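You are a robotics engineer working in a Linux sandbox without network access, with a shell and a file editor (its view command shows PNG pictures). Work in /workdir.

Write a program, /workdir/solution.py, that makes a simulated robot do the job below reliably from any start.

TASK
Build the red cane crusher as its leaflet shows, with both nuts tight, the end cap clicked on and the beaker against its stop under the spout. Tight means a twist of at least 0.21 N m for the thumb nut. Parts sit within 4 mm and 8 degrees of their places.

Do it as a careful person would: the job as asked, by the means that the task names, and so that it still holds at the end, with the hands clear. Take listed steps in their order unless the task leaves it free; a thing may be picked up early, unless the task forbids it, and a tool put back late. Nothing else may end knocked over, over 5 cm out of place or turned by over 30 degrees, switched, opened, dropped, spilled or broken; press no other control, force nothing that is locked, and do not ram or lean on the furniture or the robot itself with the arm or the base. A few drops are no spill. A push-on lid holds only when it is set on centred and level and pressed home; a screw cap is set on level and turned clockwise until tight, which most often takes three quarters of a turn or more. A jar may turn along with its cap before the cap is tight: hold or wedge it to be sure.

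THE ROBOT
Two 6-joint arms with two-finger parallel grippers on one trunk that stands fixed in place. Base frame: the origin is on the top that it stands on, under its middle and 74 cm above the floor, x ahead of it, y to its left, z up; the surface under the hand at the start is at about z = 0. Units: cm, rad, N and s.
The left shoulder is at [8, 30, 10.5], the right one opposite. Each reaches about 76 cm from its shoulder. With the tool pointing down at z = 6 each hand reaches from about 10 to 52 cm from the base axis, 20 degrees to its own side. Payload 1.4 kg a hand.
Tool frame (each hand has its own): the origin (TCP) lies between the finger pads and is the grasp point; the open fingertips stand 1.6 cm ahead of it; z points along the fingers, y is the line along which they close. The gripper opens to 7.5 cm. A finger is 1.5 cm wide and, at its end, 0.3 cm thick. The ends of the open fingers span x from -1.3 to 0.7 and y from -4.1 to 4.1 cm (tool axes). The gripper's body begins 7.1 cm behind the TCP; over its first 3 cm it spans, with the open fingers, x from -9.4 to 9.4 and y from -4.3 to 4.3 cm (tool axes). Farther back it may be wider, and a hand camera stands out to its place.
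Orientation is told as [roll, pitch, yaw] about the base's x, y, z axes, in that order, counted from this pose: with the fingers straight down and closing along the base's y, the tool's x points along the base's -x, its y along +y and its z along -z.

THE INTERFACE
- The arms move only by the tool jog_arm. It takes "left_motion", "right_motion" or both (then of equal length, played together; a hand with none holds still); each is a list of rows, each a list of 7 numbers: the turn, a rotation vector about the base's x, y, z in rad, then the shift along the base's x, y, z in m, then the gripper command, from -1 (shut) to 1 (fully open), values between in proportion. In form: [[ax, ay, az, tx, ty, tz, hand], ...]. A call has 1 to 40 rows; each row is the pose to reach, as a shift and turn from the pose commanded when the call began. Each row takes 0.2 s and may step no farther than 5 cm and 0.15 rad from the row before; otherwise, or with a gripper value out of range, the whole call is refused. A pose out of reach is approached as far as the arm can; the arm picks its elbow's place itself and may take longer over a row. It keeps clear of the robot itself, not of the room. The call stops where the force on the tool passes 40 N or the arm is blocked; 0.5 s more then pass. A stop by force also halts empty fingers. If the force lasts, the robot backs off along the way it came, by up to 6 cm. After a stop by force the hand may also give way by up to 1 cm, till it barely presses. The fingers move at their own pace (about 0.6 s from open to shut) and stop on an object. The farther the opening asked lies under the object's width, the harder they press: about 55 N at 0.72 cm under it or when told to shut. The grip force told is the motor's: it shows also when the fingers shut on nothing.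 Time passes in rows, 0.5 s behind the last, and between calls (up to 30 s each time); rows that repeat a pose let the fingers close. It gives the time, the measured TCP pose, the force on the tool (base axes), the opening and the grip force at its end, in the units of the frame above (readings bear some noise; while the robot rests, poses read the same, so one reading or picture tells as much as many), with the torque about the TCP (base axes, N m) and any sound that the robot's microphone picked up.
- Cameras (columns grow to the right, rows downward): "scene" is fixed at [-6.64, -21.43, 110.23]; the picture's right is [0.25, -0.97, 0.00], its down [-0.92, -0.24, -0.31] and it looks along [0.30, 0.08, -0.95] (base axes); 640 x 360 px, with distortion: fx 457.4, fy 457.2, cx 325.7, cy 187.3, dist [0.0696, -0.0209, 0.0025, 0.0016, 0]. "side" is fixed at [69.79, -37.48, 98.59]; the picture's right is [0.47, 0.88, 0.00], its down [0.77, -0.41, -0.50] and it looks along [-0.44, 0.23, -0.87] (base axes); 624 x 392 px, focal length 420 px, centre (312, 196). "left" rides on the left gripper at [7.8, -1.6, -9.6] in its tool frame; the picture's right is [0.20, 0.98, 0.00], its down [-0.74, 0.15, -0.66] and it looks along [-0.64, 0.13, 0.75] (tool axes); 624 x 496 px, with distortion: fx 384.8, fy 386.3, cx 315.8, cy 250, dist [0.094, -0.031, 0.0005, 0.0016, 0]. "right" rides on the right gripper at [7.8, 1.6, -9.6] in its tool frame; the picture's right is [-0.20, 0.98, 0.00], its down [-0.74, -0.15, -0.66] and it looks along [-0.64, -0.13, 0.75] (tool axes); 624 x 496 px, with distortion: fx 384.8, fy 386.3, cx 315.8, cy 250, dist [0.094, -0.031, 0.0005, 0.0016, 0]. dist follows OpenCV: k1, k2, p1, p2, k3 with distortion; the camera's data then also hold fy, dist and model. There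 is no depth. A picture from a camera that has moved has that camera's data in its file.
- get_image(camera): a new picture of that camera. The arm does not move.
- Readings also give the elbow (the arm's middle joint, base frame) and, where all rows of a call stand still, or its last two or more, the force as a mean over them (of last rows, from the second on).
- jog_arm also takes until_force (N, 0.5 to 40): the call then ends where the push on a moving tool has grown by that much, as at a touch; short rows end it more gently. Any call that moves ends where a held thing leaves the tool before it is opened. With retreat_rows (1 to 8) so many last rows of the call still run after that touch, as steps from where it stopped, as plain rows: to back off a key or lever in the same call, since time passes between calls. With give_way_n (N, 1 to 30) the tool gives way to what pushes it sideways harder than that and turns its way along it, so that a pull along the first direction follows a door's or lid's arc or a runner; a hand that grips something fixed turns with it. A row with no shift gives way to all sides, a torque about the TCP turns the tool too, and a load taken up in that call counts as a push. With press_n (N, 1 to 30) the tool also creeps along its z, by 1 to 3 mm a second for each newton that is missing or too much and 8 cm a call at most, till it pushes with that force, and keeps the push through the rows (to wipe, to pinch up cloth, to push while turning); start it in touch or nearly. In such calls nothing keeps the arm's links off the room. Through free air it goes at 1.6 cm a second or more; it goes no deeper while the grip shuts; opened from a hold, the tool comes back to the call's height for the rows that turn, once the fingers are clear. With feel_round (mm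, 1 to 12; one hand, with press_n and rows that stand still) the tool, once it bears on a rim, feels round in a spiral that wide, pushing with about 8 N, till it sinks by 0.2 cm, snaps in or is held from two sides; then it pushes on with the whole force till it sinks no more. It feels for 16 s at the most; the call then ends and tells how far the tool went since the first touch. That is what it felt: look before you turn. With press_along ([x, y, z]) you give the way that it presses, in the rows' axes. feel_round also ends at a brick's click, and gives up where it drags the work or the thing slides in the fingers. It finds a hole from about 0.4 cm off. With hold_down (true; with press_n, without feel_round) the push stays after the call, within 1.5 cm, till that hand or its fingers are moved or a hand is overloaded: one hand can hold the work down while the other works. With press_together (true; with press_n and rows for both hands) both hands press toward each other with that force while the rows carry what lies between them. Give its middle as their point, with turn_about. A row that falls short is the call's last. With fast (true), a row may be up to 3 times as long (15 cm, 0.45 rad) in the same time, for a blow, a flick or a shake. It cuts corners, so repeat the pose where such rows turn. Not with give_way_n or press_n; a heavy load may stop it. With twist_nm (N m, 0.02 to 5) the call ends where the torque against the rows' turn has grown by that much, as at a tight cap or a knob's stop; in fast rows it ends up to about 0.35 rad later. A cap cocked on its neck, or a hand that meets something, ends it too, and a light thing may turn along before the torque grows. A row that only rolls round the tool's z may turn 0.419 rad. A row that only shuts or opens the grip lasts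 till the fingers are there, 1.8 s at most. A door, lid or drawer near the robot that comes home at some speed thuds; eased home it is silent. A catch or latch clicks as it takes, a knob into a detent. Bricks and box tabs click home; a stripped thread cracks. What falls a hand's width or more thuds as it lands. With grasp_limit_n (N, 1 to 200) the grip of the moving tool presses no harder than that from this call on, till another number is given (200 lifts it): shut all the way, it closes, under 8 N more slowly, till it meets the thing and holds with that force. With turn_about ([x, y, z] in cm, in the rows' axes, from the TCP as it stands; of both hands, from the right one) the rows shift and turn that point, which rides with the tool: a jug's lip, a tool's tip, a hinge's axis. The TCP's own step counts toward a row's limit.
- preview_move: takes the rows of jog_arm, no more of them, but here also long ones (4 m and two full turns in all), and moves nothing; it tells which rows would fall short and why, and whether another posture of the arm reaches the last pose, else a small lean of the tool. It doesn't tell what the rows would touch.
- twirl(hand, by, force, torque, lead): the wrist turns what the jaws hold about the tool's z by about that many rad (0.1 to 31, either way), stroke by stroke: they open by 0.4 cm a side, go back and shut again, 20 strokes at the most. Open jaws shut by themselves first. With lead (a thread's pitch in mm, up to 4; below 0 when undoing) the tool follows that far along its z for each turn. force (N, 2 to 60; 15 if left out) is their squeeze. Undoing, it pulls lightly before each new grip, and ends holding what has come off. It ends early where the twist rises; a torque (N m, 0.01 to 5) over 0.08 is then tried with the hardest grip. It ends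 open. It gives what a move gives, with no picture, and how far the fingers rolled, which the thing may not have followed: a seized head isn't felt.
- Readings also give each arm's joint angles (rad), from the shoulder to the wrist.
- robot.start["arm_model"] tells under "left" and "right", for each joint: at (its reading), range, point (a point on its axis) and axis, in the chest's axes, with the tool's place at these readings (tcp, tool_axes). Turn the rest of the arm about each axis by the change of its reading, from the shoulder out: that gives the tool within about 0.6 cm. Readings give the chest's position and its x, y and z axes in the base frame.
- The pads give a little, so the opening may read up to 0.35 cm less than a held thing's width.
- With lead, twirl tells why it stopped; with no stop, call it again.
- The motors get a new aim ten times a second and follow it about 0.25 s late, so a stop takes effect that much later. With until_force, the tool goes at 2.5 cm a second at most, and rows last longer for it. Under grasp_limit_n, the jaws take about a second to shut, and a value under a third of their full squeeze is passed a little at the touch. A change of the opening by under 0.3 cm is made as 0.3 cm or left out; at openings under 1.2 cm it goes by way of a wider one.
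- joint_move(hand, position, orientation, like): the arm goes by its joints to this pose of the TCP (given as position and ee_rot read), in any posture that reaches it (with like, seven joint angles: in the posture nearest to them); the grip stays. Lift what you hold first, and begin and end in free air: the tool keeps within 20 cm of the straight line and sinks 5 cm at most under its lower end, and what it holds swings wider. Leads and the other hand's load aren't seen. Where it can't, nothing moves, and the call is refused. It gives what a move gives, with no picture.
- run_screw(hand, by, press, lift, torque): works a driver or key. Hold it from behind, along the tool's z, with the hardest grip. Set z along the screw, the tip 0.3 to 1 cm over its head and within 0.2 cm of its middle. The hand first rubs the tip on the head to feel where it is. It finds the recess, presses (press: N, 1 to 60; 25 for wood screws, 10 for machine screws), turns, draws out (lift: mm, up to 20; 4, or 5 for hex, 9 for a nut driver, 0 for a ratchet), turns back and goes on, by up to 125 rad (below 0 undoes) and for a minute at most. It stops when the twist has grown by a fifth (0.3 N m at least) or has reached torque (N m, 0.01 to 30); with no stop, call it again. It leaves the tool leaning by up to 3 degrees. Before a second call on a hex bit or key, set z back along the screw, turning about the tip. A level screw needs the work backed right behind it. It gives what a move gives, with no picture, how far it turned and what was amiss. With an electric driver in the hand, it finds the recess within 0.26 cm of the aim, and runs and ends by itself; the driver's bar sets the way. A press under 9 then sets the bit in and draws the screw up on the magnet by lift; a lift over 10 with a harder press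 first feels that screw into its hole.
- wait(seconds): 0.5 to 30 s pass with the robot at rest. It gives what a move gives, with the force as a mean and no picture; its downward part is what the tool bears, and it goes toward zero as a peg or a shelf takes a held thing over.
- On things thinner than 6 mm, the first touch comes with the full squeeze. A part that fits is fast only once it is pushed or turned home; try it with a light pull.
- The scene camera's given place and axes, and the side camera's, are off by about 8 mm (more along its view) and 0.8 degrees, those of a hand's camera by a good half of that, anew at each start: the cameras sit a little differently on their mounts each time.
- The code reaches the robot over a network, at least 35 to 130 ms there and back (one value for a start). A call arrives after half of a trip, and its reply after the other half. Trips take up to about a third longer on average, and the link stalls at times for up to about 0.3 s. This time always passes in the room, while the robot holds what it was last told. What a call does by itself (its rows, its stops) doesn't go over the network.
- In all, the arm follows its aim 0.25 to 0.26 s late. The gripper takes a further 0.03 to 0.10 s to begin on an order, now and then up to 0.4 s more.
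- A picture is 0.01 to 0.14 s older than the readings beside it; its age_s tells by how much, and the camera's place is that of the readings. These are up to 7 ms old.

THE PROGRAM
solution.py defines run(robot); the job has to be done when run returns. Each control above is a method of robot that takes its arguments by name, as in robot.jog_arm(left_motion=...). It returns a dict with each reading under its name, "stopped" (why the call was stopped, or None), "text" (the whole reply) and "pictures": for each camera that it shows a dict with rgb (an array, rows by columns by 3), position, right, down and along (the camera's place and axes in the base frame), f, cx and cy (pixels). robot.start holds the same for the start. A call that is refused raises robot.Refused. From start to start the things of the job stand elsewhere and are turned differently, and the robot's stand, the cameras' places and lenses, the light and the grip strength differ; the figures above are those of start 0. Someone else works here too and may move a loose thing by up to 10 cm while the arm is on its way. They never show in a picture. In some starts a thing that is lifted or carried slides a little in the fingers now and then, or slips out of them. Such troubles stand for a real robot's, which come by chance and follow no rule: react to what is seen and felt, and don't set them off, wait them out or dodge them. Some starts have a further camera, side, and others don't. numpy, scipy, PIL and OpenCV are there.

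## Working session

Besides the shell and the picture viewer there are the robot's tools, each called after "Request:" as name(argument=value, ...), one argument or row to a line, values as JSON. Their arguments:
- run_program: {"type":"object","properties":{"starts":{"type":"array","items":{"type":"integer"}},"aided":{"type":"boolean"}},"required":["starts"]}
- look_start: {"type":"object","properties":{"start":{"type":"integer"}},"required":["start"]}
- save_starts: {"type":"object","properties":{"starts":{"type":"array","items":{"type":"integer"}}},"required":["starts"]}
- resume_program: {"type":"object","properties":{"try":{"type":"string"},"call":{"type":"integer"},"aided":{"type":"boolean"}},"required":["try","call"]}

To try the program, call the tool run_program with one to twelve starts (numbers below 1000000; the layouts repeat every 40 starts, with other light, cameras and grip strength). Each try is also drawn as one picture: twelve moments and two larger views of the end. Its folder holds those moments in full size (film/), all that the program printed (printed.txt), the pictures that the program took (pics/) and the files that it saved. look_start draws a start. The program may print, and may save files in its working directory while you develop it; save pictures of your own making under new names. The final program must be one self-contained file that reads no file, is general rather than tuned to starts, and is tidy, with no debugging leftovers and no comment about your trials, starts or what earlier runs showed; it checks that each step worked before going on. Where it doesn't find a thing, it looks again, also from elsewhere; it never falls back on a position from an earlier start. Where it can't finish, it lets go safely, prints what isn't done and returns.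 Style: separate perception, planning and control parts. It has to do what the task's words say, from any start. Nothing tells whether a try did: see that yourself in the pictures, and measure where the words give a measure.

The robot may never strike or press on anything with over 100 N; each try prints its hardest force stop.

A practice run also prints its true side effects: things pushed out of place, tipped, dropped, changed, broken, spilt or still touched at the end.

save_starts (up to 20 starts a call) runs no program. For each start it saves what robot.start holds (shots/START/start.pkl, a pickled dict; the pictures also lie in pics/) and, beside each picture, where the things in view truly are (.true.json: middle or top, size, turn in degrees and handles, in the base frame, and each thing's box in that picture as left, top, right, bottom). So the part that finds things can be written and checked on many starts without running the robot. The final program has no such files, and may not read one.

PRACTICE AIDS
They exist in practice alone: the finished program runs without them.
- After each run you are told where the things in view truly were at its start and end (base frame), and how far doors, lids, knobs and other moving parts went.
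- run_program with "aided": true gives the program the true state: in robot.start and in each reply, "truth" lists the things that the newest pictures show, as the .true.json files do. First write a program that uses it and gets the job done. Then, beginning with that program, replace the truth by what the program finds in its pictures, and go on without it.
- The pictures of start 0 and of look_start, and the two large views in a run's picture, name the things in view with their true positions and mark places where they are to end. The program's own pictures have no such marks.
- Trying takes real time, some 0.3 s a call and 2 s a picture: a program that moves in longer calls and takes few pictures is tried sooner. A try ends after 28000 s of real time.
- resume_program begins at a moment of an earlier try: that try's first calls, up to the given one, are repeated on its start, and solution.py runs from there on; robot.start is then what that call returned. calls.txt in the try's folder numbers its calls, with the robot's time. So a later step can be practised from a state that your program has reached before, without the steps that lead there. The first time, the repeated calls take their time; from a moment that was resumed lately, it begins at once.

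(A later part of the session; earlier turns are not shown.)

View /workdir/tmp/a.png

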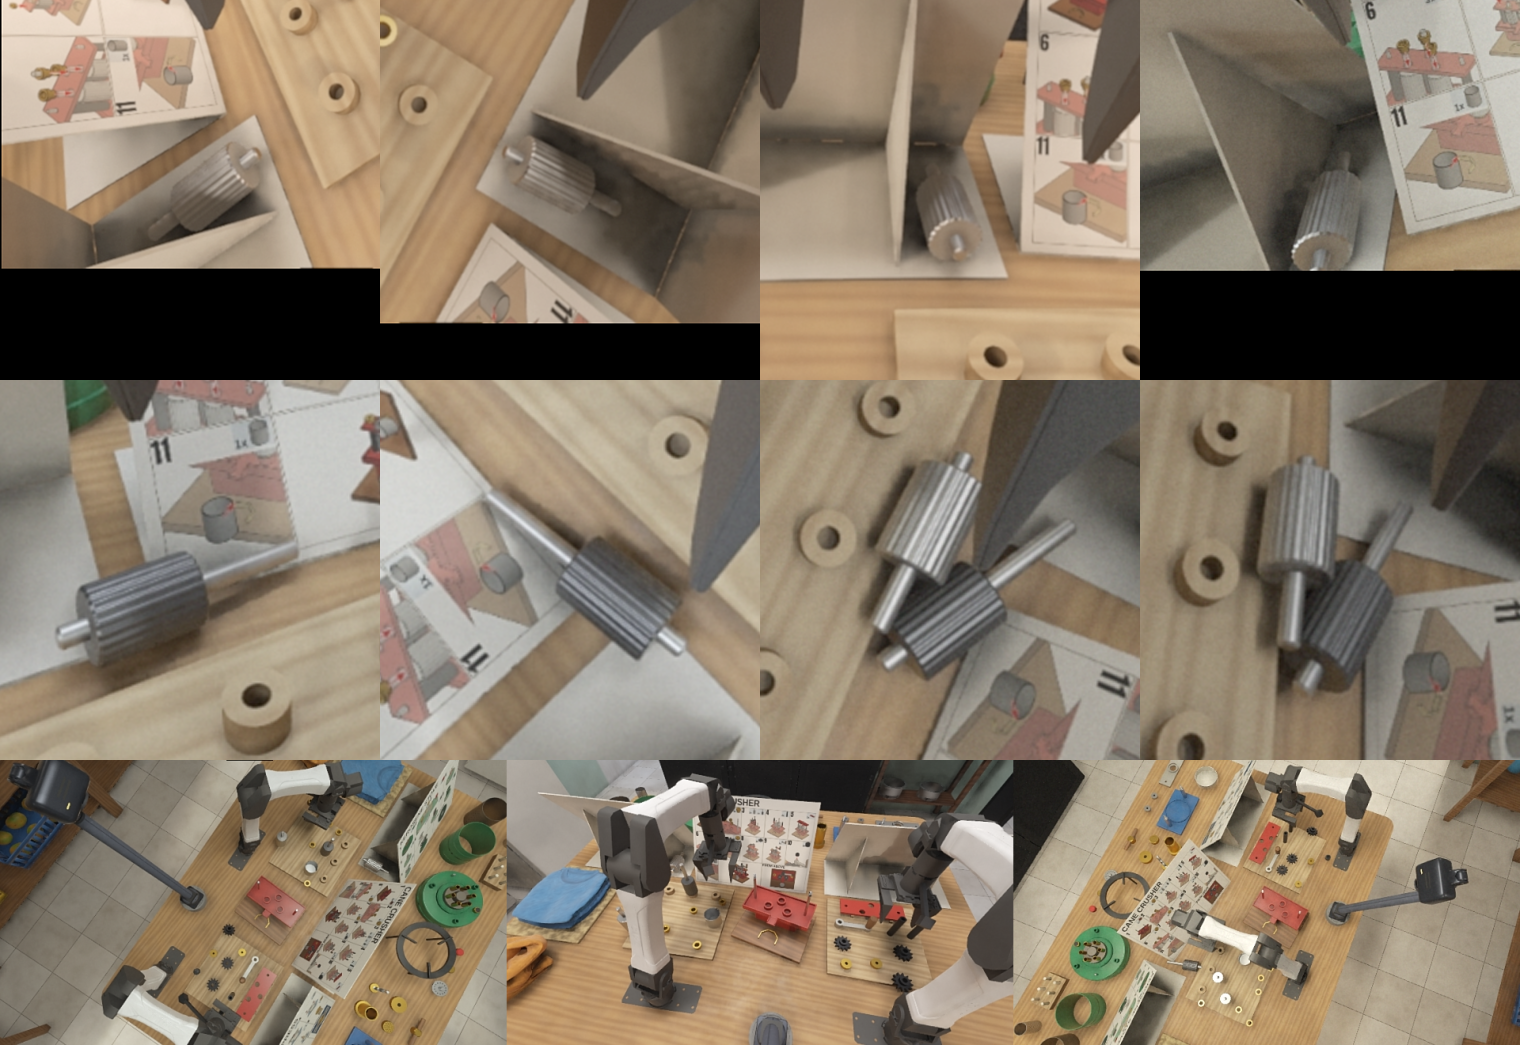

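```bash
cd /workdir && cat > tmp/t6.py <<'E'
exec(open('/workdir/dev/dims2.py').read())
def stand(p):
    lean=pose(axes=rot_about(Y,p['a']/30));W=p['W']
    top=carry(lean,(p['t'],0,p['Lg']));L=[]
    for g in(-p['g'],p['g']): L+=[(top+g*Y,(p['Dg'],g,p['s']),unit([1,0,.5]))]
    return Shape([block((0,p['t']),(-W,W),(0,p['L'])).moved(lean),block((0,p['D']),(-p['Ws'],p['Ws']),(0,p['s']))],lines=L,pitch=.5)
p0=dict(a=26*DEG*30,W=21,Ws=21,L=29.7,t=.3,D=16.4,s=.25,g=13.5,Lg=18,Dg=15.2)
if __name__=='__main__':
  ims=[]
  for s,c in((18,[(47.3,-7,-5),(65,41,180),(65.5,-54,180)]),):
    P,M,C,b=anchored(s)
    for x,y,a in c:
        f=Frame(pose((x,y,0))@spin(a*DEG),doubt([.02*DEG,.02*DEG,.05],[1,1,.01]));S=stand(p0)
        O=sorted([Outline(q,S,f) for q in P],key=lambda o:-o.share)[:7]
        print(place(S,f,[o.picture for o in O],np.arange(-4,5,1)*DEG,2.0),f.at[:3,3],yaw_of(f.at)/DEG)
        ims+=[cv2.resize(draw(Outline(o.picture,S,f),600,.9,r=20),(500,500)) for o in O[:4:3]]
  mont(ims[::2]+ims[1::2],3)
E
python3 tmp/t6.py
```

```text
0.24701584353605735 [49.22 -5.71  0.  ] -3.0
0.4069900885708437 [64.75 39.    0.  ] 180.0
0.36094634628403427 [ 63.5  -55.58   0.  ] 180.0
```

View /workdir/tmp/a.png

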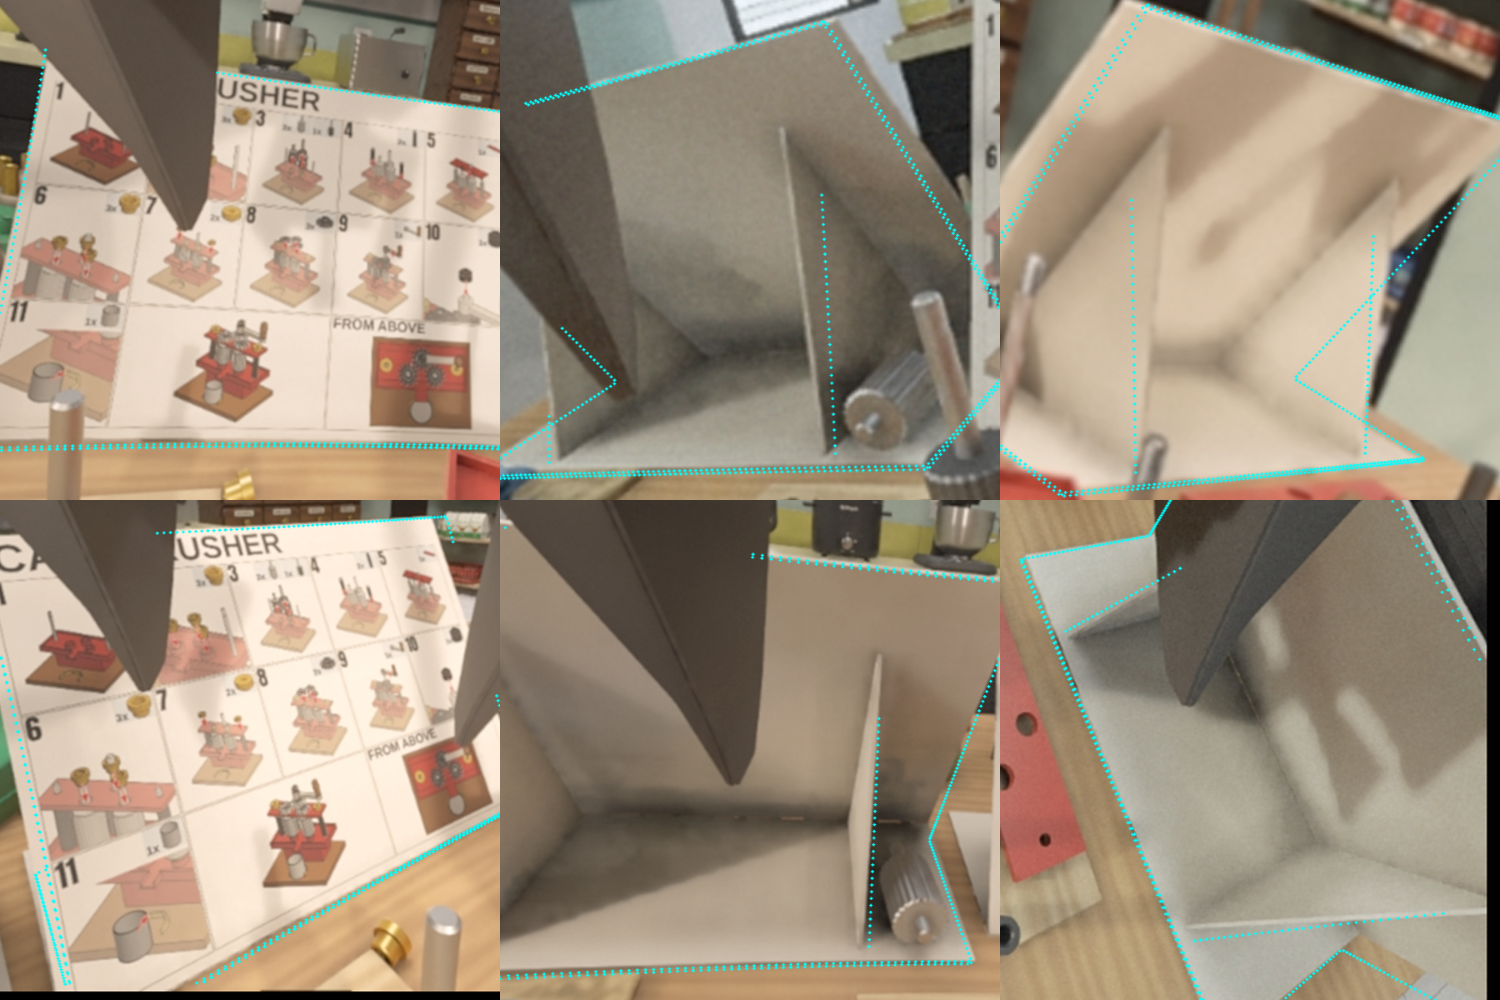

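```bash
cd /workdir && cat > tmp/t7.py <<'E'
__name__='x';exec(open('/workdir/tmp/t6.py').read())
p0.update(g=12.6,Lg=21.5,Dg=15.3,a=25*DEG*30,D=16.8)
P,M,C,b=anchored(18);I=[]
for x,y,a in [(65,39,180),(63.9,-55.6,180),(49.2,-5.3,-4)]:
    f=Frame(pose((x,y,0))@spin(a*DEG),doubt([.02*DEG,.02*DEG,.05],[1,1,.01]));S=stand(p0)
    ps=[o.picture for o in sorted([Outline(q,S,f) for q in P],key=lambda o:-o.share)[:14]]
    place(S,f,ps,np.arange(-3,4,1)*DEG,1.0);I.append((f,ps,()))
    p,O=fitdims(stand,p0,['t','s'],I[-1:],r0=3,its=14,sd0=.6)
p,O=fitdims(stand,p0,['t','s'],I,r0=3,its=14,sd0=.6)
mont([cv2.resize(draw(o,600,.9,r=16),(500,500)) for o in (O[0],O[14],O[31])],3)
E
python3 tmp/t7.py
```

```text
Traceback (most recent call last):
  File "/workdir/tmp/t7.py", line 1, in <module>
    __name__='x';exec(open('/workdir/tmp/t6.py').read())
                 ~~~~^^^^^^^^^^^^^^^^^^^^^^^^^^^^^^^^^^^
  File "<string>", line 1, in <module>
  File "<string>", line 1, in <module>
  File "<string>", line 6, in <module>
  File "/workdir/tmp/all.py", line 516, in <module>
    @dataclass(eq=False)
     ~~~~~~~~~^^^^^^^^^^
AttributeError: 'NoneType' object has no attribute '__dict__'. Did you mean: '__dir__'?
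```

View /workdir/tmp/a.png

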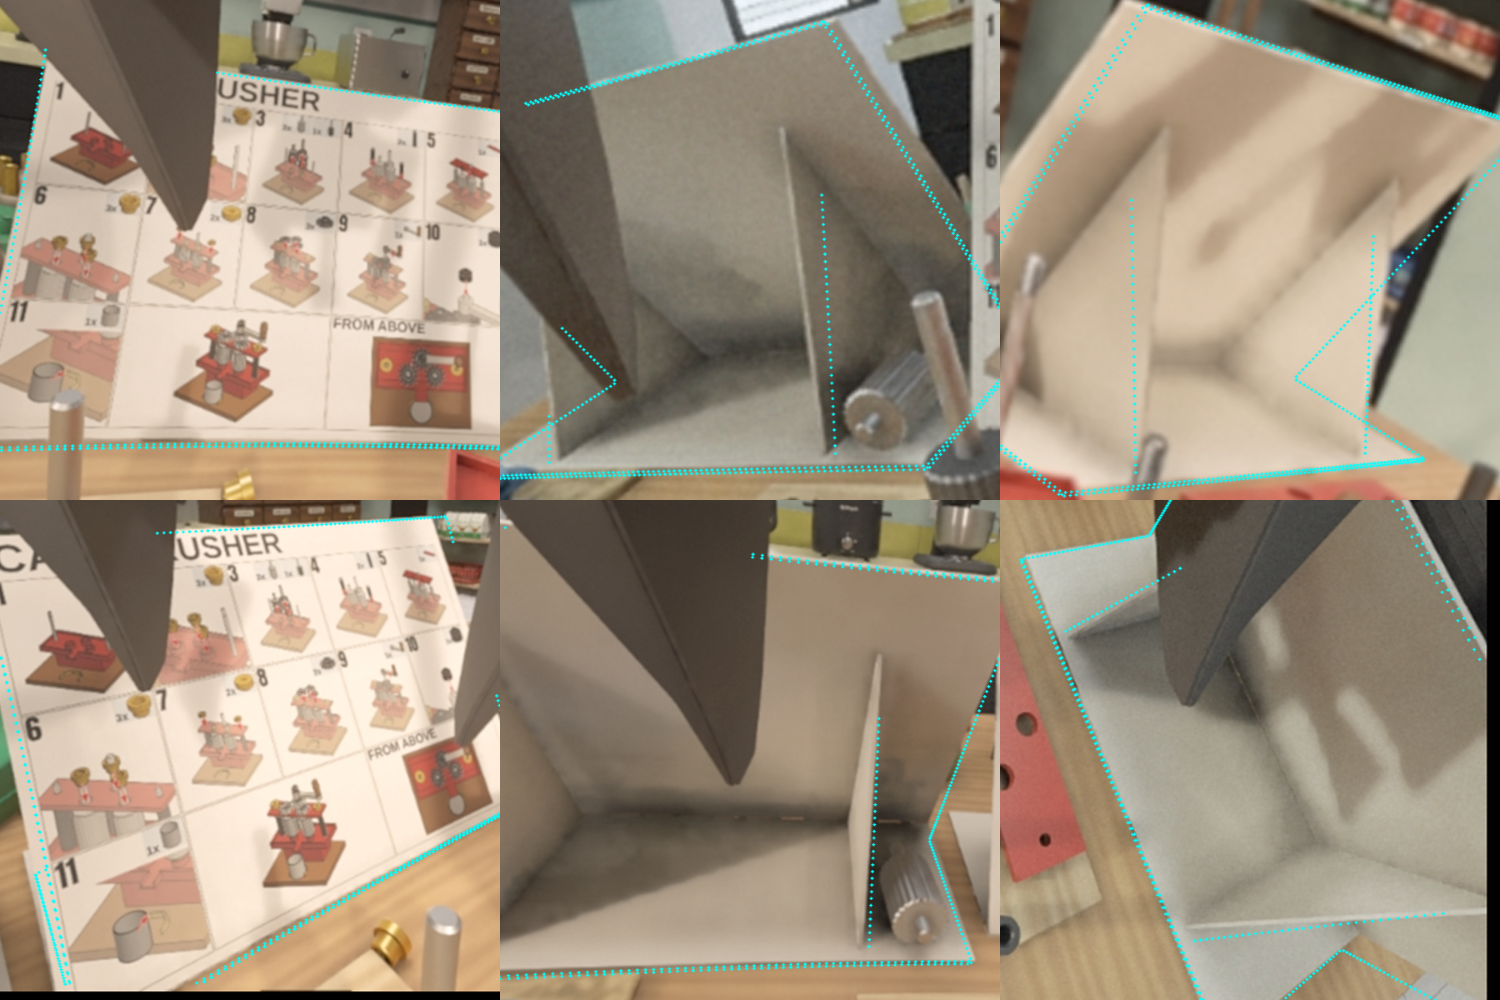

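```bash
cd /workdir && sed -i "1s/.*/exec(open('\/workdir\/tmp\/t6.py').read().split('if __name')[0])/" tmp/t7.py && python3 tmp/t7.py 2>&1 | cut -c1-220
```

```text
a=12.827(82) W=20.919(44) Ws=21.048(36) L=29.209(54) D=16.770(68) g=12.790(35) Lg=22.957(78) Dg=15.782(72) | med px 0.41 agree 0.75
   at [65.38 38.6   0.01] yaw 179.2 z [ 0.  -0.  57.3]
a=12.814(75) W=21.183(49) Ws=21.027(30) L=29.352(53) D=16.647(68) g=12.554(22) Lg=22.561(85) Dg=15.484(76) | med px 0.41 agree 0.60
   at [ 63.9  -55.57   0.  ] yaw 179.1 z [ 0.  -0.  57.3]
a=13.841(49) W=21.118(15) Ws=21.086(20) L=29.818(18) D=16.943(195) g=12.600(600) Lg=21.500(600) Dg=15.300(600) | med px 0.32 agree 0.74
   at [49.52 -5.05  0.01] yaw -3.9 z [-0.   -0.01 57.3 ]
a=13.306(27) W=21.108(12) Ws=21.067(13) L=29.628(15) D=17.294(33) g=12.808(14) Lg=23.203(51) Dg=16.280(38) | med px 0.38 agree 0.69
   at [65.87 38.6   0.01] yaw 179.2 z [ 0.01 -0.01 57.3 ]
   at [ 64.63 -55.63  -0.01] yaw 179.2 z [-0.01  0.   57.3 ]
   at [49.55 -5.04  0.01] yaw -3.9 z [-0.   -0.01 57.3 ]
```

```bash
cd /workdir && python3 - <<'E'
s=open('src/d_sight.py').read()
a=s.index('    def scores(self');b=s.index('    def misses(self')
s=s[:a]+'''    def scores(self, reach=0, step=1):
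        """The summed edge response for each shift in the picture, on a square of `reach` steps, and the weight."""
        _, pixels, normals, weights = self.lay()
        if not len(pixels):
            return np.zeros((2 * reach + 1,) * 2, np.float32), 0.0
        twice = (np.c_[normals[:, 0] ** 2 - normals[:, 1] ** 2, 2 * normals.prod(1)] * weights[:, None])
        if not reach:
            return np.sum(sample(self.picture.ridges(), pixels[None] + BORDER)[0] * twice, keepdims=True), weights.sum()
        span = 2 * reach * step + 1
        windows = np.lib.stride_tricks.sliding_window_view(self.picture.ridges(), (span, span), (0, 1))
        columns, rows = np.round(np.clip(pixels, 0, self.picture.size - 1)).astype(int).T + BORDER - reach * step
        found = windows[..., ::step, ::step][rows, columns]
        return np.einsum("nkab,nk->ab", found, twice.astype(np.float32)), weights.sum()

'''+s[b:]
s=s.replace('''            steps = 1.4 * np.arange(-round(reach / 1.4), round(reach / 1.4) + 1)
            shifts = lattice(steps, steps)[:, ::-1]
            scores, weight = self.scores(len(steps) // 2, 1.4)
''','''            shifts = lattice(*[np.arange(-reach, reach + 1)] * 2)[:, ::-1]
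            scores, weight = self.scores(reach)
''')
s=s.replace('''            self._ridges = np.dstack([xx - yy, 2 * xy]) / (floor + 0.6 * (xx + yy) + 0.6 * around)[..., None]
''','''            ridges = np.dstack([xx - yy, 2 * xy]) / (floor + 0.6 * (xx + yy) + 0.6 * around)[..., None]
            self._ridges = np.pad(ridges.astype(np.float32), [(BORDER, BORDER)] * 2 + [(0, 0)])
''').replace('''of a length that levels off at one."""''','''of a length that levels off at one; with a border."""''')
s=s.replace('''def doubt(turn''','''BORDER = 50


def doubt(turn''')
a=s.index('def seek(')
s=s[:a]+'''def seek(shape, at, pictures, shifts, screens=()):
    """The shift of a pose at which a shape's edges best meet the pictures': (evidence, shifted pose)."""
    middle, frame, total = carry(at, shape.middle), Frame(at, None), np.zeros(len(shifts))
    for picture in pictures:
        pixels = picture.project(np.r_[[middle], middle + shifts])[0]
        offsets = pixels[1:] - pixels[0]
        step = 1 if np.abs(offsets).max() < 14 else 2
        reach = int(min(np.abs(offsets).max() + 2, BORDER) / step)
        scores, weight = Outline(picture, shape, frame, screens).scores(reach, step)
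        total += sample((cv2.dilate(scores, None) + scores) / 2, (offsets / step + reach)[None])[0] - 0.2 * weight
    return total.max(), shifted(at, shifts[total.argmax()])


'''
open('src/d_sight.py','w').write(s)

s=open('src/c_shape.py').read()
s=s.replace('''HOLDER = Kind("wooden ring", Shape([tube(1.6, 0, 1.7, 0.66)]))
''','''TILE = block((-14, 14), (-14, 14), (0, BOARD_TOP))
BOARDS = {1: Shape([TILE] + [tube(1.6, BOARD_TOP, 2.9, 0.66, (9.05, y)) for y in (-8.5, 0, 8.5)], pitch=0.3),
          -1: Shape([TILE], [TILE] + [block((6.3, 13.7), (y - 0.5, y + 0.5), (1.2, 2.2)) for y in (-5, 5)], pitch=0.3)}
STAND = _stand_shape()
''')
s=s.replace('''BASE = Kind(''','''def _stand_shape():
    """A leaflet's stand: the card leans towards +x, over the foot sheet, on two gussets."""
    lean = pose(axes=rot_about(Y, 25.3 * DEG))
    card, sheet = block((0, 0.3), (-21.1, 21.1), (0, 29.6)).moved(lean), block((0, 17.2), (-21.1, 21.1), (0, 0.25))
    tip, top = np.array([16.1, 0, 0.25]), carry(lean, (0.3, 0, 23))
    slope = pose(tip, rot_onto(Z, unit(top - tip)))
    gussets = [block((-deep, 0), (y - 0.15, y + 0.15), (low, high)).moved(slope)
               for y in (-12.7, 12.7) for deep, low, high in ((13, -1, 9), (8.5, 9, 15), (4, 15, 21.4))]
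    return Shape([card, sheet], [card, sheet] + gussets, pitch=0.5,
                 lines=[(top + y * Y, tip + y * Y, unit([1, 0, 0.3])) for y in (-12.7, 12.7)])


BASE = Kind(''')
s=s.replace('("dark",), (0, 180), 12,','("dark",), (0, 180, 24, 150), 12,').replace('("grey",), (0, 90), 0, [((0, 0, 3.0)','("grey",), (0, 25, 90), 0, [((0, 0, 3.0)')
open('src/c_shape.py','w').write(s)

s=open('src/f_find.py').read()
a=s.index('def find_tray');b=s.index('def find_base')
s=s[:a]+'''def find_rectangle(chart, values, half, angles, xs, ys, band=2.0):
    """The best fit, and its pose, of a rectangle whose values are higher than those round it, with its middle within
    the given spans."""
    count = int((np.hypot(*half) + band) / chart.pitch)
    offsets, best = lattice(*[np.arange(-count, count + 1) * chart.pitch] * 2), (-1.0, None)
    allowed = np.all((chart.places > (xs[0], ys[0])) & (chart.places < (xs[1], ys[1])), -1)
    for angle in angles:
        beyond = (np.abs(offsets @ rot_about(Z, angle)[:2, :2]) - half).max(1).reshape(2 * count + 1, -1)
        inside, rim = (beyond < 0) & (beyond > -2 * band), (beyond > 0) & (beyond < band)
        kernel = (inside / inside.sum() - rim / rim.sum()).astype(np.float32)
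        fit = cv2.filter2D(values, -1, kernel, borderType=cv2.BORDER_REPLICATE)[allowed]
        if fit.max() > best[0]:
            best = fit.max(), pose((*chart.places[allowed][fit.argmax()], 0)) @ spin(angle)
    return best


def find_tray(pictures):
    """The pose of the base's red tray on the table, roughly and but for half a turn."""
    chart = Chart((6, -36), (52, 46), 0.5)
    tints, seen = overview(pictures, wood_hues(pictures), chart, [8.3])
    redness = (tints["red"][0] - 0.3) * ramp(seen[0], 0, 0.3)
    fit, at = find_rectangle(chart, redness, (10.5, 4.5), np.arange(0, 180, 3) * DEG, (10, 46), (-32, 42), 2.5)
    if fit < 0.15:
        raise Trouble("the crusher's base is not to be seen")
    return at


'''+s[b:]
s=s.replace('''    if tray is None:
        raise Trouble("the crusher's base is not to be seen")

''','\n').replace("pose((*tray[0], 0)) @ spin(tray[1] + angle)","tray @ spin(angle)").replace(".scores(13, 1.5)",".scores(20)")
s=s.replace('"odd", "pale")','"odd", "pale", "busy")').replace("ramp(-warmth, -0.12, 0.18), clear]","ramp(-warmth, -0.12, 0.18), ramp(busy, 0.03, 0.07), clear]").replace("    tints = [ramp(red","    busy = cv2.blur(np.abs(hues[..., 2] - cv2.blur(hues[..., 2], (9, 9))), (15, 15))\n    tints = [ramp(red")
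s+='''@dataclass(eq=False)
class Part:
    kind: Kind
    frame: Frame
    fitted: bool = False

    def solids(self):
        return [solid.moved(self.frame.world()) for solid in self.kind.shape.rough]

    def middle(self):
        return carry(self.frame.world(), self.kind.shape.middle)


@dataclass(eq=False)
class Scene:
    """What stands on the table. `boards` and `stands` hold shapes with their frames."""
    base: Part
    wood: dict
    boards: list = field(default_factory=list)
    stands: list = field(default_factory=list)
    clutter: list = field(default_factory=list)
    parts: list = field(default_factory=list)

    def fixtures(self):
        return self.clutter + [s.moved(frame.at) for shape, frame in self.boards + self.stands for s in shape.rough]

    def solids(self, without=()):
        return self.fixtures() + [s for part in [self.base] + self.parts if part not in without for s in part.solids()]

    def screens(self, without=()):
        """The solids that surely hide what lies behind them."""
        return ([s.moved(frame.at) for shape, frame in self.stands for s in shape.rough[:1] + shape.rough[2:]]
                + [s.moved(part.frame.world()) for part in [self.base] + self.parts if part not in without
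                   for s in part.kind.shape.fine if s.half.max() > 0.5 and s.half.min() > 0.2])

    def levels(self, point, within):
        """The heights of the surfaces near a point."""
        tops = [shape.rough[0].moved(frame.at) for shape, frame in self.boards] + self.base.solids()[:1]
        tops += [shape.rough[1].moved(frame.at) for shape, frame in self.stands]
        gaps = [(top.distance(np.array([*point[:2], top.at[2, 3] + top.half[2] - 0.1])),
                 (np.abs(carry(inverse(top.at), point)[:2]) - top.half[:2]).max(), top.at[2, 3] + top.half[2])
                for top in tops]
        covered = any(inside < -within for _, inside, _ in gaps)
        return [z for gap, _, z in gaps if gap < within] + [0.0] * (not covered)


def best_views(pictures, point, size, count, screens):
    """The pictures that show a place best."""
    probes = point + size * np.r_[np.eye(3)[:2], -np.eye(3)[:2], [0 * Z]]

    def merit(picture):
        seen = picture.shows(probes)
        seen[seen] = unhidden(probes[seen], picture.eye(), screens)
        return seen.mean() ** 2 / norm(picture.eye() - point) * min(1.0, 0.3 + unit(picture.eye() - point)[2])

    merits = {picture: merit(picture) for picture in pictures if picture.faces(point, size)}
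    return [picture for picture in sorted(merits, key=merits.get, reverse=True) if merits[picture] > 0.003][:count]


def refine(shape, at, pictures, screens, cov, reaches=(3, 2.5, 2)):
    """A shape's frame settled on pictures whose cameras stay as they are, with its evidence and its agreement."""
    frame, covs = Frame(at, cov), [picture.frame.cov for picture in pictures]
    for picture in pictures:
        picture.frame.cov = None
    for part in (reaches[:2], reaches[2:]):
        outlines = [Outline(picture, shape, frame, screens) for picture in pictures]
        settle(outlines, {frame: at}, part, keep=False)
    for picture, kept in zip(pictures, covs):
        picture.frame.cov = kept
    fit, weight = agreement(outlines)
    return (fit - 0.3) * weight, fit, frame


def find_fixtures(scene, pictures):
    """Adds the two boards, the three leaflet stands and other large things to the scene."""
    y = scene.base.frame.at[1, 3]
    chart, screens = Chart((-6, y - 85), (72, y + 95), 0.5), scene.screens()
    tints, seen = overview(pictures, scene.wood, chart, [0.0, BOARD_TOP], screens)

    def placed(shape, at, span):
        views = best_views(pictures, carry(at, shape.middle), 12, 10, ())
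        shifts = lattice(*[np.arange(-half, half + 0.1, 0.15) for half in span], [0])
        at = max((seek(shape, at @ spin(turn), views[:6], shifts, screens) for turn in np.arange(-2, 2.1) * DEG),
                 key=lambda found: found[0])[1]
        _, fit, frame = refine(shape, at, views, screens, doubt([1e-4, 1e-4, 0.03], [1, 1, 0.01]), (3, 3, 3, 2.5, 2))
        return fit, frame

    pale = np.minimum(tints["pale"][1], 0.6) * (1 - tints["red"][1]) + 0.5 * tints["red"][1]
    for side, shape in BOARDS.items():
        ys = sorted((y + 20 * side, y + 44 * side))
        at = find_rectangle(chart, pale, (14, 14), np.arange(-21, 22, 1.5) * DEG, (16, 38), ys)[1]
        fit, frame = placed(shape, at, (1, 1))
        if fit > 0.3:
            scene.boards.append((shape, frame))
    odd = cv2.morphologyEx(tints["odd"][0], cv2.MORPH_OPEN, disc(2.5 / chart.pitch))
    wall = np.maximum.accumulate(odd * (chart.places[..., 0] > 42), 0)
    middle = y + 6
    for turn, ys in ((0, (-14, 14)), (np.pi, (41, 58)), (np.pi, (-58, -41))):
        at = find_rectangle(chart, wall, (3, 21.1), np.arange(-14, 15) * DEG, (43, 62), middle + np.array(ys), 1.5)[1]
        fit, frame = placed(STAND, at @ pose((14.2 if turn else -3, 0, 0)) @ spin(turn), (1.5, 3))
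        middle = middle if turn else frame.at[1, 3]
        scene.stands.append((STAND, frame))
        if fit < 0.3:
            scene.clutter.append(block((-3.5, 15), (-27, 27), (0, 27)).moved(at))
    known = scene.solids() + TRUNK
    far = (np.abs(chart.places[..., 1] - y) > 50) & (seen[0] > 0.1)
    far &= np.min([solid.distance(chart.points(0.1)) for solid in known], 0) > 2
    large = cv2.morphologyEx(np.uint8((odd > 0.6) & far & (chart.places[..., 0] < 44)), cv2.MORPH_OPEN, disc(8))
    for outline in cv2.findContours(large, cv2.RETR_EXTERNAL, cv2.CHAIN_APPROX_SIMPLE)[0]:
        centre, size, angle = cv2.minAreaRect(np.float32(outline[:, 0, ::-1] * chart.pitch + chart.low))
        at = pose((*centre, 0)) @ spin(angle * DEG)
        scene.clutter += [Solid(at, np.r_[np.array(size) / 2 + rim, top], False) for rim, top in ((0, 9), (3, 1.5))]


def guesses(kind, spot, levels):
    """Poses in which a kind may lie at a spot, each with the shifts over which to seek it."""
    for tilt in kind.rests:
        axes = rot_about(X, tilt * DEG)
        extent = norm(((kind.corners - kind.shape.middle) @ axes.T)[:, :2]).max()
        span = 0.8 if extent < 1.8 else 1.5 if extent < 3.9 else 4.0
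        steps = np.arange(-span, span + 0.01, 0.12 if span < 1 else 0.16)
        shifts = lattice(steps, steps, np.array(levels) - levels[0])
        flat = tilt % 180 == 0
        count = 1 if flat and kind.fold != 1 else int(2 * np.pi * extent * (1 if flat else min(1, tilt / 60)) / 0.6)
        for angle, own in itertools.product(np.arange(count) * 2 * np.pi / count, range(3 if kind.fold > 1 else 1)):
            yield tilt, kind.resting(rot_about(Z, angle) @ axes @ rot_about(Z, own * 10 * DEG), spot, levels[0]), shifts


def identify(scene, pictures, spot, kinds, without=()):
    """The parts that may lie at a spot, the best first, each as (evidence, agreement, part)."""
    screens, found = [s for s in scene.screens(without) if s.distance(spot) < 22], []
    views = best_views(pictures, spot, 2.0, 7, screens)
    levels = scene.levels(spot, 2.5)
    for upright in (True, False):
        tried = [(*seek(kind.shape, at, views[:3], shifts, screens), kind, tilt) for kind in kinds
                 for tilt, at, shifts in guesses(kind, spot, levels) if (tilt % 180 == 0 and kind.fold != 1) == upright]
        chosen = []
        for _, at, kind, tilt in sorted(tried, key=lambda entry: -entry[0]):
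            if len(chosen) < 5 and sum(entry == (kind, tilt) for entry in chosen) < 2:
                chosen.append((kind, tilt))
                evidence, fit, frame = refine(kind.shape, at, views, screens, doubt(6 * DEG, 0.4), (3, 3, 2.5, 2))
                found.append((evidence, fit, Part(kind, frame)))
        found.sort(key=lambda entry: -entry[0])
        if found and found[0][1] > 0.6:
            break
    return found


def spots_in(scene, pictures, low, high):
    """Places that have a part's tint, as (tint, point)."""
    chart, levels = Chart(low, high, 0.4), (0.9, 2.3, 3.6, 6.0, 8.6)
    tints, _ = overview(pictures, scene.wood, chart, levels, scene.screens(scene.parts))
    solids = [s for s in scene.solids(scene.parts) + TRUNK if s.at[2, 3] + s.half[2] > 2.2 or s.half.max() < 11]
    walls = [(inverse(frame.at), abs(yaw_of(frame.at)) < 1) for _, frame in scene.stands]
    for tint, picked, least, blur, apart in (("brass", (0, 1), 0.2, 0.5, 1.6), ("dark", (0, 1, 3), 0.3, 0.7, 1.6),
                                             ("red", (1,), 0.7, 2.0, 6), ("grey", (1, 2, 3, 4), 0.35, 0.9, 2.5),
                                             ("busy", (2,), 0.4, 1.0, 2.5)):
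        maps = np.array([cv2.GaussianBlur(tints[tint][k], (0, 0), blur / chart.pitch) for k in picked])
        for place, _ in chart.peaks(maps.max(0), least, apart):
            point = np.r_[place, levels[picked[np.argmax([chart.read(values, place) for values in maps])]]]
            within = [(*carry(wall, point)[:2], facing) for wall, facing in walls]
            behind = any(abs(y) < 27 and (x > 0 if facing else x < (18 if tint == "grey" else 6))
                         for x, y, facing in within)
            if not behind and min(solid.distance(point) for solid in solids) > 0.6:
                yield tint, point


def find_parts(scene, pictures, low, high):
    """Adds to the scene the missing parts that lie within an area."""
    for tint, spot in spots_in(scene, pictures, low, high):
        kinds = [kind for kind, count in COUNTS.items() if (tint in kind.tints or tint == "busy" and kind.mass > 0.2)
                 and sum(part.kind is kind for part in scene.parts) < count]
        if kinds and all(solid.distance(spot) > 0.7 for part in scene.parts for solid in part.solids()):
            found = identify(scene, pictures, spot, kinds)
            log(tint, spot, [(p.kind.name, round(e), round(f, 2), round(np.arccos(p.frame.at[2, 2]) / DEG)) for e, f, p in found[:3]])
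            if found and found[0][1] > 0.45:
                scene.parts.append(found[0][2])


'''
open('src/f_find.py','w').write(s)
s=open('src/a_geom.py').read()
s=s.replace('''class Trouble(''','''def log(*words):
    pass


class Trouble(''')
open('src/a_geom.py','w').write(s)
E
cat > tmp/t8.py <<'E'
exec(open('/workdir/dev/lib.py').read())
for s in map(int,sys.argv[1:]):
    P,M,C,b=anchored(s);t=time.process_time()
    S=Scene(Part(BASE,Frame(b,None)),wood_hues(P));find_fixtures(S,P)
    print(s,'%.0fs'%(time.process_time()-t),' '.join('%.0f,%.0f,%.0f:%.2f'%(f.at[0,3],f.at[1,3]-b[1,3],yaw_of(f.at)/DEG,agreement([Outline(p,sh,f,S.screens()[21:]) for p in best_views(P,carry(f.at,sh.middle),12,10,())])[0]) for sh,f in S.boards+S.stands),[tuple(np.r_[c.at[:2,3]-(0,b[1,3]),c.half[:2]].round().astype(int).tolist()) for c in S.clutter if c.half[2]>2])
    pickle.dump(S,open(f'/workdir/tmp/S{s}.pkl','wb'))
E
(python3 tmp/t8.py 3 8 12 15 16 18 > tmp/o1 2>&1 &  python3 tmp/t8.py 19 21 23 30 34 37 > tmp/o2 2>&1; wait); cat tmp/o1 tmp/o2 | cut -c1-220
```

```text
3 5s 29,31,1:0.69 31,-32,-0:0.57 47,8,-5:0.56 65,55,180:0.51 66,-39,-180:0.73 [(24, 77, 17, 19), (6, 66, 5, 6), (19, -76, 24, 9)]
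8 5s 31,30,-0:0.57 31,-31,-0:0.56 49,9,3:0.58 57,64,175:-0.00 61,-29,179:0.04 [(50, 67, 9, 27), (51, -32, 9, 27), (29, 75, 14, 10), (19, -76, 10, 25)]
12 6s 26,30,-6:0.66 26,-34,-6:0.57 47,11,-1:0.55 62,56,180:0.81 61,-38,180:0.70 [(39, -70, 5, 5), (30, 77, 17, 16), (3, 73, 10, 7)]
15 5s 32,29,-0:0.66 32,-32,-3:0.60 51,8,-2:0.59 58,63,178:-0.03 66,-39,180:0.68 [(51, 66, 9, 27), (30, 76, 16, 9), (19, -75, 10, 25)]
16 5s 30,30,-0:0.47 32,-32,3:0.49 57,6,1:-0.00 66,56,179:0.53 66,-36,-180:0.48 [(64, 8, 9, 27), (32, 78, 16, 12), (19, -74, 25, 10)]
18 5s 31,29,-1:0.67 28,-32,-2:0.52 49,9,-3:0.44 66,55,179:0.81 64,-39,179:0.65 [(31, 76, 16, 12), (16, -72, 9, 11)]
19 5s 31,29,1:0.68 28,-32,-14:0.59 50,19,1:0.36 61,78,-178:0.03 65,-39,179:0.78 [(51, 76, 9, 27), (29, 72, 13, 10), (22, -75, 18, 8)]
21 5s 31,31,-1:0.57 29,-34,-11:0.63 47,8,0:0.32 66,56,179:0.75 64,-38,179:0.55 [(31, 78, 17, 12), (12, -74, 9, 17)]
23 5s 30,30,0:0.69 32,-28,-0:0.69 49,6,-2:0.45 65,56,180:0.48 65,-38,-180:0.59 [(30, 74, 13, 13), (28, -75, 15, 9), (6, 67, 5, 6)]
30 5s 30,31,-2:0.73 28,-33,-3:0.57 48,8,-2:0.56 64,54,179:0.36 65,-38,-180:0.61 [(31, 79, 15, 12), (19, -75, 10, 25)]
34 5s 30,31,1:0.60 29,-31,2:0.55 48,12,2:0.49 65,56,180:0.61 64,-38,180:0.68 [(31, 72, 11, 12), (18, -72, 9, 12), (8, 69, 5, 5)]
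37 5s 31,31,-0:0.68 31,-30,4:0.66 49,11,-5:0.69 60,66,-179:0.13 65,-37,180:0.76 [(51, 69, 9, 27), (35, -70, 9, 6), (30, 76, 10, 14), (1, 70, 4, 4)]
```

```bash
cd /workdir && python3 - <<'E'
s=open('src/f_find.py').read()
a=s.index('    def placed(shape');b=s.index('    pale = np')
s=s[:a]+'''    def placed(shape, starts, span):
        views = best_views(pictures, carry(starts[0], shape.middle), 12, 10, ())
        shifts = lattice(*[np.arange(-half, half + 0.1, 0.15) for half in span], [0])
        at = max((seek(shape, start @ spin(turn), views[:6], shifts, screens) for start in starts
                  for turn in np.arange(-3, 3.1) * DEG), key=lambda found: found[0])[1]
        at = max((seek(shape, at @ spin(turn), views, shifts[norm(shifts) < 1], screens)
                  for turn in np.arange(-1, 1.1, 0.5) * DEG), key=lambda found: found[0])[1]
        return refine(shape, at, views, screens, doubt([1e-4, 1e-4, 0.03], [1, 1, 0.01]), (3, 3, 3, 2.5, 2))[1:]

'''+s[b:]
s=s.replace("placed(shape, at, (1, 1))","placed(shape, [at], (1, 1))")
a=s.index('    middle = y + 6');b=s.index('        scene.stands.append')
s=s[:a]+'''    for turn, middle, inner in ((0, y + 9, y + 9), (np.pi, y + 56, y + 48), (np.pi, y - 38, y - 32)):
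        at = find_rectangle(chart, wall, (4, 11), np.arange(-12, 13) * DEG, (46, 60), (inner - 1, inner + 1), 1.5)[1]
        at = at @ pose((-4, middle - inner, 0))
        starts = [at @ pose((17.2 if turn else 0, along, 0)) @ spin(turn) for along in (0, -4, 4)]
        fit, frame = placed(STAND, starts, (1.5, 2.2))
'''+s[b:]
s=s.replace("block((-3.5, 15), (-27, 27), (0, 27))","block((-0.5, 18), (-27, 27), (0, 27))")
open('src/f_find.py','w').write(s)
E
(python3 tmp/t8.py 3 8 12 15 16 18 > tmp/o1 2>&1 &  python3 tmp/t8.py 19 21 23 30 34 37 > tmp/o2 2>&1; wait); cat tmp/o1 tmp/o2 | cut -d[ -f1 | cut -c1-120
cat > tmp/t9.py <<'E'
exec(open('/workdir/dev/lib.py').read())
TN={'brass bush':BUSH,'short roll':SHORT_ROLL,'long roll':LONG_ROLL,'spacer sleeve':SLEEVE,'top plate':PLATE,'gear':GEAR,'juice beaker':BEAKER}
def report(s,S,b):
    G=gauge(s,b);bad=[];err=[]
    for t in truth(s%40):
        if t['name'] in TN:
            c=carry(G,t['centre']);c=[(norm(p.middle()-c),np.arccos(p.frame.at[2,2])/DEG) for p in S.parts if p.kind is TN[t['name']]]
            e,tl=min(c) if c else (99,0)
            if e>1.5 or abs(tl-t['tilt'])>8: bad.append(f"{t['name']}@{t['centre']}/{t['tilt']:.0f}: {e:.1f},{tl:.0f}")
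    miss=[k.name for k,n in COUNTS.items() if sum(p.kind is k for p in S.parts)!=n]
    odd=[f'{p.kind.name}/{np.arccos(p.frame.at[2,2])/DEG:.0f}' for p in S.parts if p.kind in(NUT,CAP,CRANK,GEAR) and p.frame.at[2,2]<.98]
    return f'{bad} missing {miss} {odd}'
def loadS(s):
    S=pickle.load(open(f'/workdir/tmp/S{s}.pkl','rb'));S.base.kind=BASE;return S
if __name__=='__main__':
  for s in map(int,sys.argv[1:]):
    P,M,C,b=anchored(s);t=time.process_time();S=loadS(s);lf=open(f'/workdir/tmp/L{s}.txt','w');log=lambda *a:print(*a,file=lf,flush=True)
    find_parts(S,P,(3,b[1,3]-58),(60,b[1,3]+60))
    print(s,'%.0fs'%(time.process_time()-t),report(s,S,b),flush=True)
    pickle.dump([(p.kind.name,p.frame.at) for p in S.parts],open(f'/workdir/tmp/D{s}.pkl','wb'))
E
python3 tmp/t9.py 3 | cut -c1-600; cut -c1-150 tmp/L3.txt
```

```text
3 7s 29,31,1:0.69 31,-32,-0:0.57 47,10,-5:0.58 65,55,-180:0.55 62,-39,-179:0.15 
8 7s 31,30,-0:0.57 31,-31,-0:0.56 49,10,3:0.60 66,56,-180:0.69 62,-38,179:0.28 
12 7s 26,30,-6:0.66 26,-34,-6:0.57 47,12,-1:0.63 62,56,180:0.81 61,-38,180:0.71 
15 6s 32,29,-0:0.66 32,-32,-3:0.61 51,9,-2:0.66 66,55,180:0.57 59,-39,180:0.13 
16 6s 30,29,0:0.46 32,-32,3:0.49 50,9,2:0.57 66,56,179:0.53 58,-41,-177:0.11 
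18 6s 31,29,-1:0.67 28,-32,-2:0.52 49,10,-4:0.49 66,55,179:0.81 64,-39,179:0.65 
19 8s 31,29,1:0.68 28,-32,-14:0.59 50,10,-3:0.70 66,55,179:0.72 65,-39,179:0.78 
21 6s 31,31,-1:0.57 29,-34,-11:0.63 48,6,-1:0.49 66,56,179:0.76 60,-38,178:0.12 
23 7s 30,30,0:0.69 32,-28,-0:0.69 49,8,-2:0.59 65,56,180:0.48 62,-38,179:0.17 
30 6s 30,31,-2:0.73 28,-33,-3:0.57 48,10,-2:0.55 64,54,179:0.35 65,-38,-180:0.72 
34 6s 30,31,1:0.60 29,-31,2:0.55 48,10,2:0.58 65,56,180:0.61 60,-38,180:0.26 
37 7s 31,31,-0:0.68 31,-30,4:0.66 49,11,-5:0.65 66,57,180:0.73 62,-37,-179:0.18 
3 91s ['brass bush@[16.1, 43.6, 2.1]/0: 1.0,9', 'short roll@[35.0, 22.0, 6.9]/0: 18.1,0', 'top plate@[41.0, -27.5, 2.6]/0: 0.6,175'] missing ['thumb nut'] ['gear/24']
brass [ 21.   -15.48   2.3 ] [('thumb nut', 205, np.float64(0.87), 1), ('thumb nut', 157, np.float64(0.55), 172), ('bush', 25, np.float64(0.36), 8)]
brass [41.   32.92  2.3 ] [('bush', 53, np.float64(0.45), 69), ('bush', 7, np.float64(0.32), 2), ('bush', -11, np.float64(0.27), 70)]
brass [14.6  44.12  0.9 ] [('bush', 83, np.float64(0.63), 9), ('bush', 55, np.float64(0.48), 176), ('thumb nut', 53, np.float64(0.43), 171)]
brass [16.2  28.12  2.3 ] [('bush', 181, np.float64(0.73), 0), ('bush', 97, np.float64(0.49), 178), ('thumb nut', 48, np.float64(0.38), 177)]
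brass [26.2  23.32  2.3 ] [('bush', 144, np.float64(0.7), 1), ('bush', 81, np.float64(0.49), 178), ('thumb nut', 51, np.float64(0.4), 178)]
brass [15.8  36.92  2.3 ] [('bush', 175, np.float64(0.76), 5), ('bush', 145, np.float64(0.59), 176), ('thumb nut', 95, np.float64(0.46), 175)]
brass [ 15.8  -28.68   0.9 ] [('bush', -17, np.float64(0.24), 74), ('thumb nut', -20, np.float64(0.22), 6), ('bush', -29, np.float64(0.19), 69)]
brass [27.8  46.92  2.3 ] [('bush', 254, np.float64(0.87), 0), ('bush', 171, np.float64(0.61), 178), ('thumb nut', 126, np.float64(0.48), 177)]
dark [ 33.4  -38.68   2.3 ] [('sleeve', 198, np.float64(0.9), 1), ('end cap', -12, np.float64(0.25), 178), ('end cap', -13, np.float64(0.25), 9)]
dark [ 7.8  62.52  6.  ] [('sleeve', 7, np.float64(0.34), 88), ('sleeve', 6, np.float64(0.34), 91), ('end cap', -14, np.float64(0.13), 92)]
dark [46.2  35.32  0.9 ] [('long roll', 152, np.float64(0.53), 90), ('long roll', 145, np.float64(0.52), 89), ('short roll', 94, np.float64(0.47), 90)
dark [ 28.2  -42.28   0.9 ] [('gear', 189, np.float64(0.54), 24), ('gear', 187, np.float64(0.53), 24), ('gear', 26, np.float64(0.33), 7)]
dark [ 26.6  -25.88   2.3 ] [('gear', 236, np.float64(0.56), 1), ('gear', 50, np.float64(0.37), 175), ('end cap', 37, np.float64(0.46), 179)]
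dark [ 27.   -34.68   0.9 ] [('gear', 271, np.float64(0.57), 1), ('gear', 269, np.float64(0.57), 1), ('end cap', 53, np.float64(0.51), 178)]
dark [ 19.4  -38.68   0.9 ] [('end cap', 34, np.float64(0.8), 1), ('end cap', 34, np.float64(0.8), 179), ('sleeve', -2, np.float64(0.28), 1)]
dark [ 33.4  -33.48   2.3 ] [('sleeve', 191, np.float64(0.86), 0), ('short roll', -135, np.float64(0.07), 2)]
dark [28.2  30.52  6.  ] [('short roll', -122, np.float64(0.12), 1), ('short roll', -127, np.float64(0.12), 91), ('short roll', -137, np.float64(0.1),
dark [55.8  46.12  0.9 ] [('short roll', -72, np.float64(0.05), 88), ('short roll', -94, np.float64(0.04), 91), ('short roll', -99, np.float64(0.09), 
dark [ 3.4  63.72  2.3 ] [('short roll', -21, np.float64(0.22), 89), ('short roll', -38, np.float64(0.16), 90), ('short roll', -53, np.float64(0.07), 
dark [ 38.6  -19.08   0.9 ] [('short roll', -60, np.float64(0.21), 94), ('short roll', -62, np.float64(0.2), 86), ('short roll', -151, np.float64(0.07
dark [ 39.8  -24.68   2.3 ] [('short roll', -105, np.float64(0.12), 92), ('short roll', -110, np.float64(0.11), 88), ('short roll', -158, np.float64(0
dark [31.8  14.12  6.  ] [('short roll', 12, np.float64(0.44), 90), ('short roll', -16, np.float64(0.18), 87), ('short roll', -22, np.float64(0.2), 1)
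dark [43.   32.52  6.  ] [('short roll', -70, np.float64(0.19), 91), ('short roll', -84, np.float64(0.18), 92), ('short roll', -215, np.float64(-0.01)
dark [ 39.8  -30.68   2.3 ] [('short roll', -105, np.float64(0.11), 91), ('short roll', -118, np.float64(0.08), 1), ('short roll', -125, np.float64(0.
dark [26.6  -7.88  0.9 ] [('short roll', -134, np.float64(0.06), 92), ('short roll', -159, np.float64(0.05), 2), ('short roll', -173, np.float64(0.07)
red [ 41.4  -31.48   2.3 ] [('top plate', 379, np.float64(0.59), 175), ('top plate', 310, np.float64(0.54), 3), ('top plate', 46, np.float64(0.34), 1)
grey [26.6  30.52  6.  ] [('beaker', 337, np.float64(0.73), 0), ('short roll', -105, np.float64(0.14), 0)]
grey [  7.4  -22.28   2.3 ] [('crank', -43, np.float64(0.16), 2), ('short roll', -48, np.float64(0.13), 92), ('short roll', -52, np.float64(0.11), 94)
grey [ 8.2  38.52  3.6 ] [('short roll', 1, np.float64(0.31), 92), ('short roll', 1, np.float64(0.31), 95), ('crank', -13, np.float64(0.23), 93)]
grey [ 7.8  24.52  2.3 ] [('short roll', 11, np.float64(0.54), 94), ('short roll', 9, np.float64(0.48), 90), ('crank', 4, np.float64(0.33), 7)]
grey [29.4  39.32  8.6 ] [('short roll', 229, np.float64(0.58), 0), ('crank', -109, np.float64(0.18), 0), ('crank', -151, np.float64(0.13), 0)]
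grey [34.6  22.12  8.6 ] [('crank', -109, np.float64(0.17), 86), ('crank', -127, np.float64(0.15), 86), ('crank', -142, np.float64(0.13), 1)]
grey [ 11.4  -36.68   8.6 ] [('crank', -14, np.float64(0.09), 2), ('crank', -16, np.float64(0.09), 1), ('crank', -28, np.float64(0.05), 91)]
grey [48.2  30.52  3.6 ] [('crank', 26, np.float64(0.35), 89), ('crank', 8, np.float64(0.32), 97), ('crank', -17, np.float64(0.27), 3)]
grey [ 12.2  -31.88   8.6 ] [('crank', -22, np.float64(0.06), 2), ('crank', -22, np.float64(0.2), 5), ('crank', -30, np.float64(0.08), 89)]
grey [  9.4  -42.28   3.6 ] [('crank', -5, np.float64(0.1), 91), ('crank', -5, np.float64(0.14), 89), ('crank', -10, np.float64(0.08), 1)]
grey [ 3.   20.92  6.  ] [('crank', 15, np.float64(0.42), 97), ('crank', 11, np.float64(0.5), 88), ('crank', 6, np.float64(0.4), 1)]
grey [  3.   -53.88   8.6 ] [('crank', 0, np.float64(0.0), 0), ('crank', 0, np.float64(0.0), 0), ('crank', 0, np.float64(0.0), 90)]
grey [43.4  26.52  8.6 ] [('crank', -78, np.float64(0.19), 90), ('crank', -104, np.float64(0.18), 0), ('crank', -116, np.float64(0.13), 89)]
grey [ 25.4  -17.08   3.6 ] [('crank', -4, np.float64(0.3), 88), ('crank', -26, np.float64(0.27), 89), ('crank', -53, np.float64(0.25), 2)]
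grey [ 30.6  -11.88   2.3 ] [('crank', 0, np.float64(0.3), 91), ('crank', -18, np.float64(0.28), 1), ('crank', -71, np.float64(0.22), 1)]
grey [45.4   0.52  8.6 ] [('crank', 77, np.float64(0.49), 2), ('crank', 34, np.float64(0.36), 4), ('crank', 7, np.float64(0.31), 82)]
```

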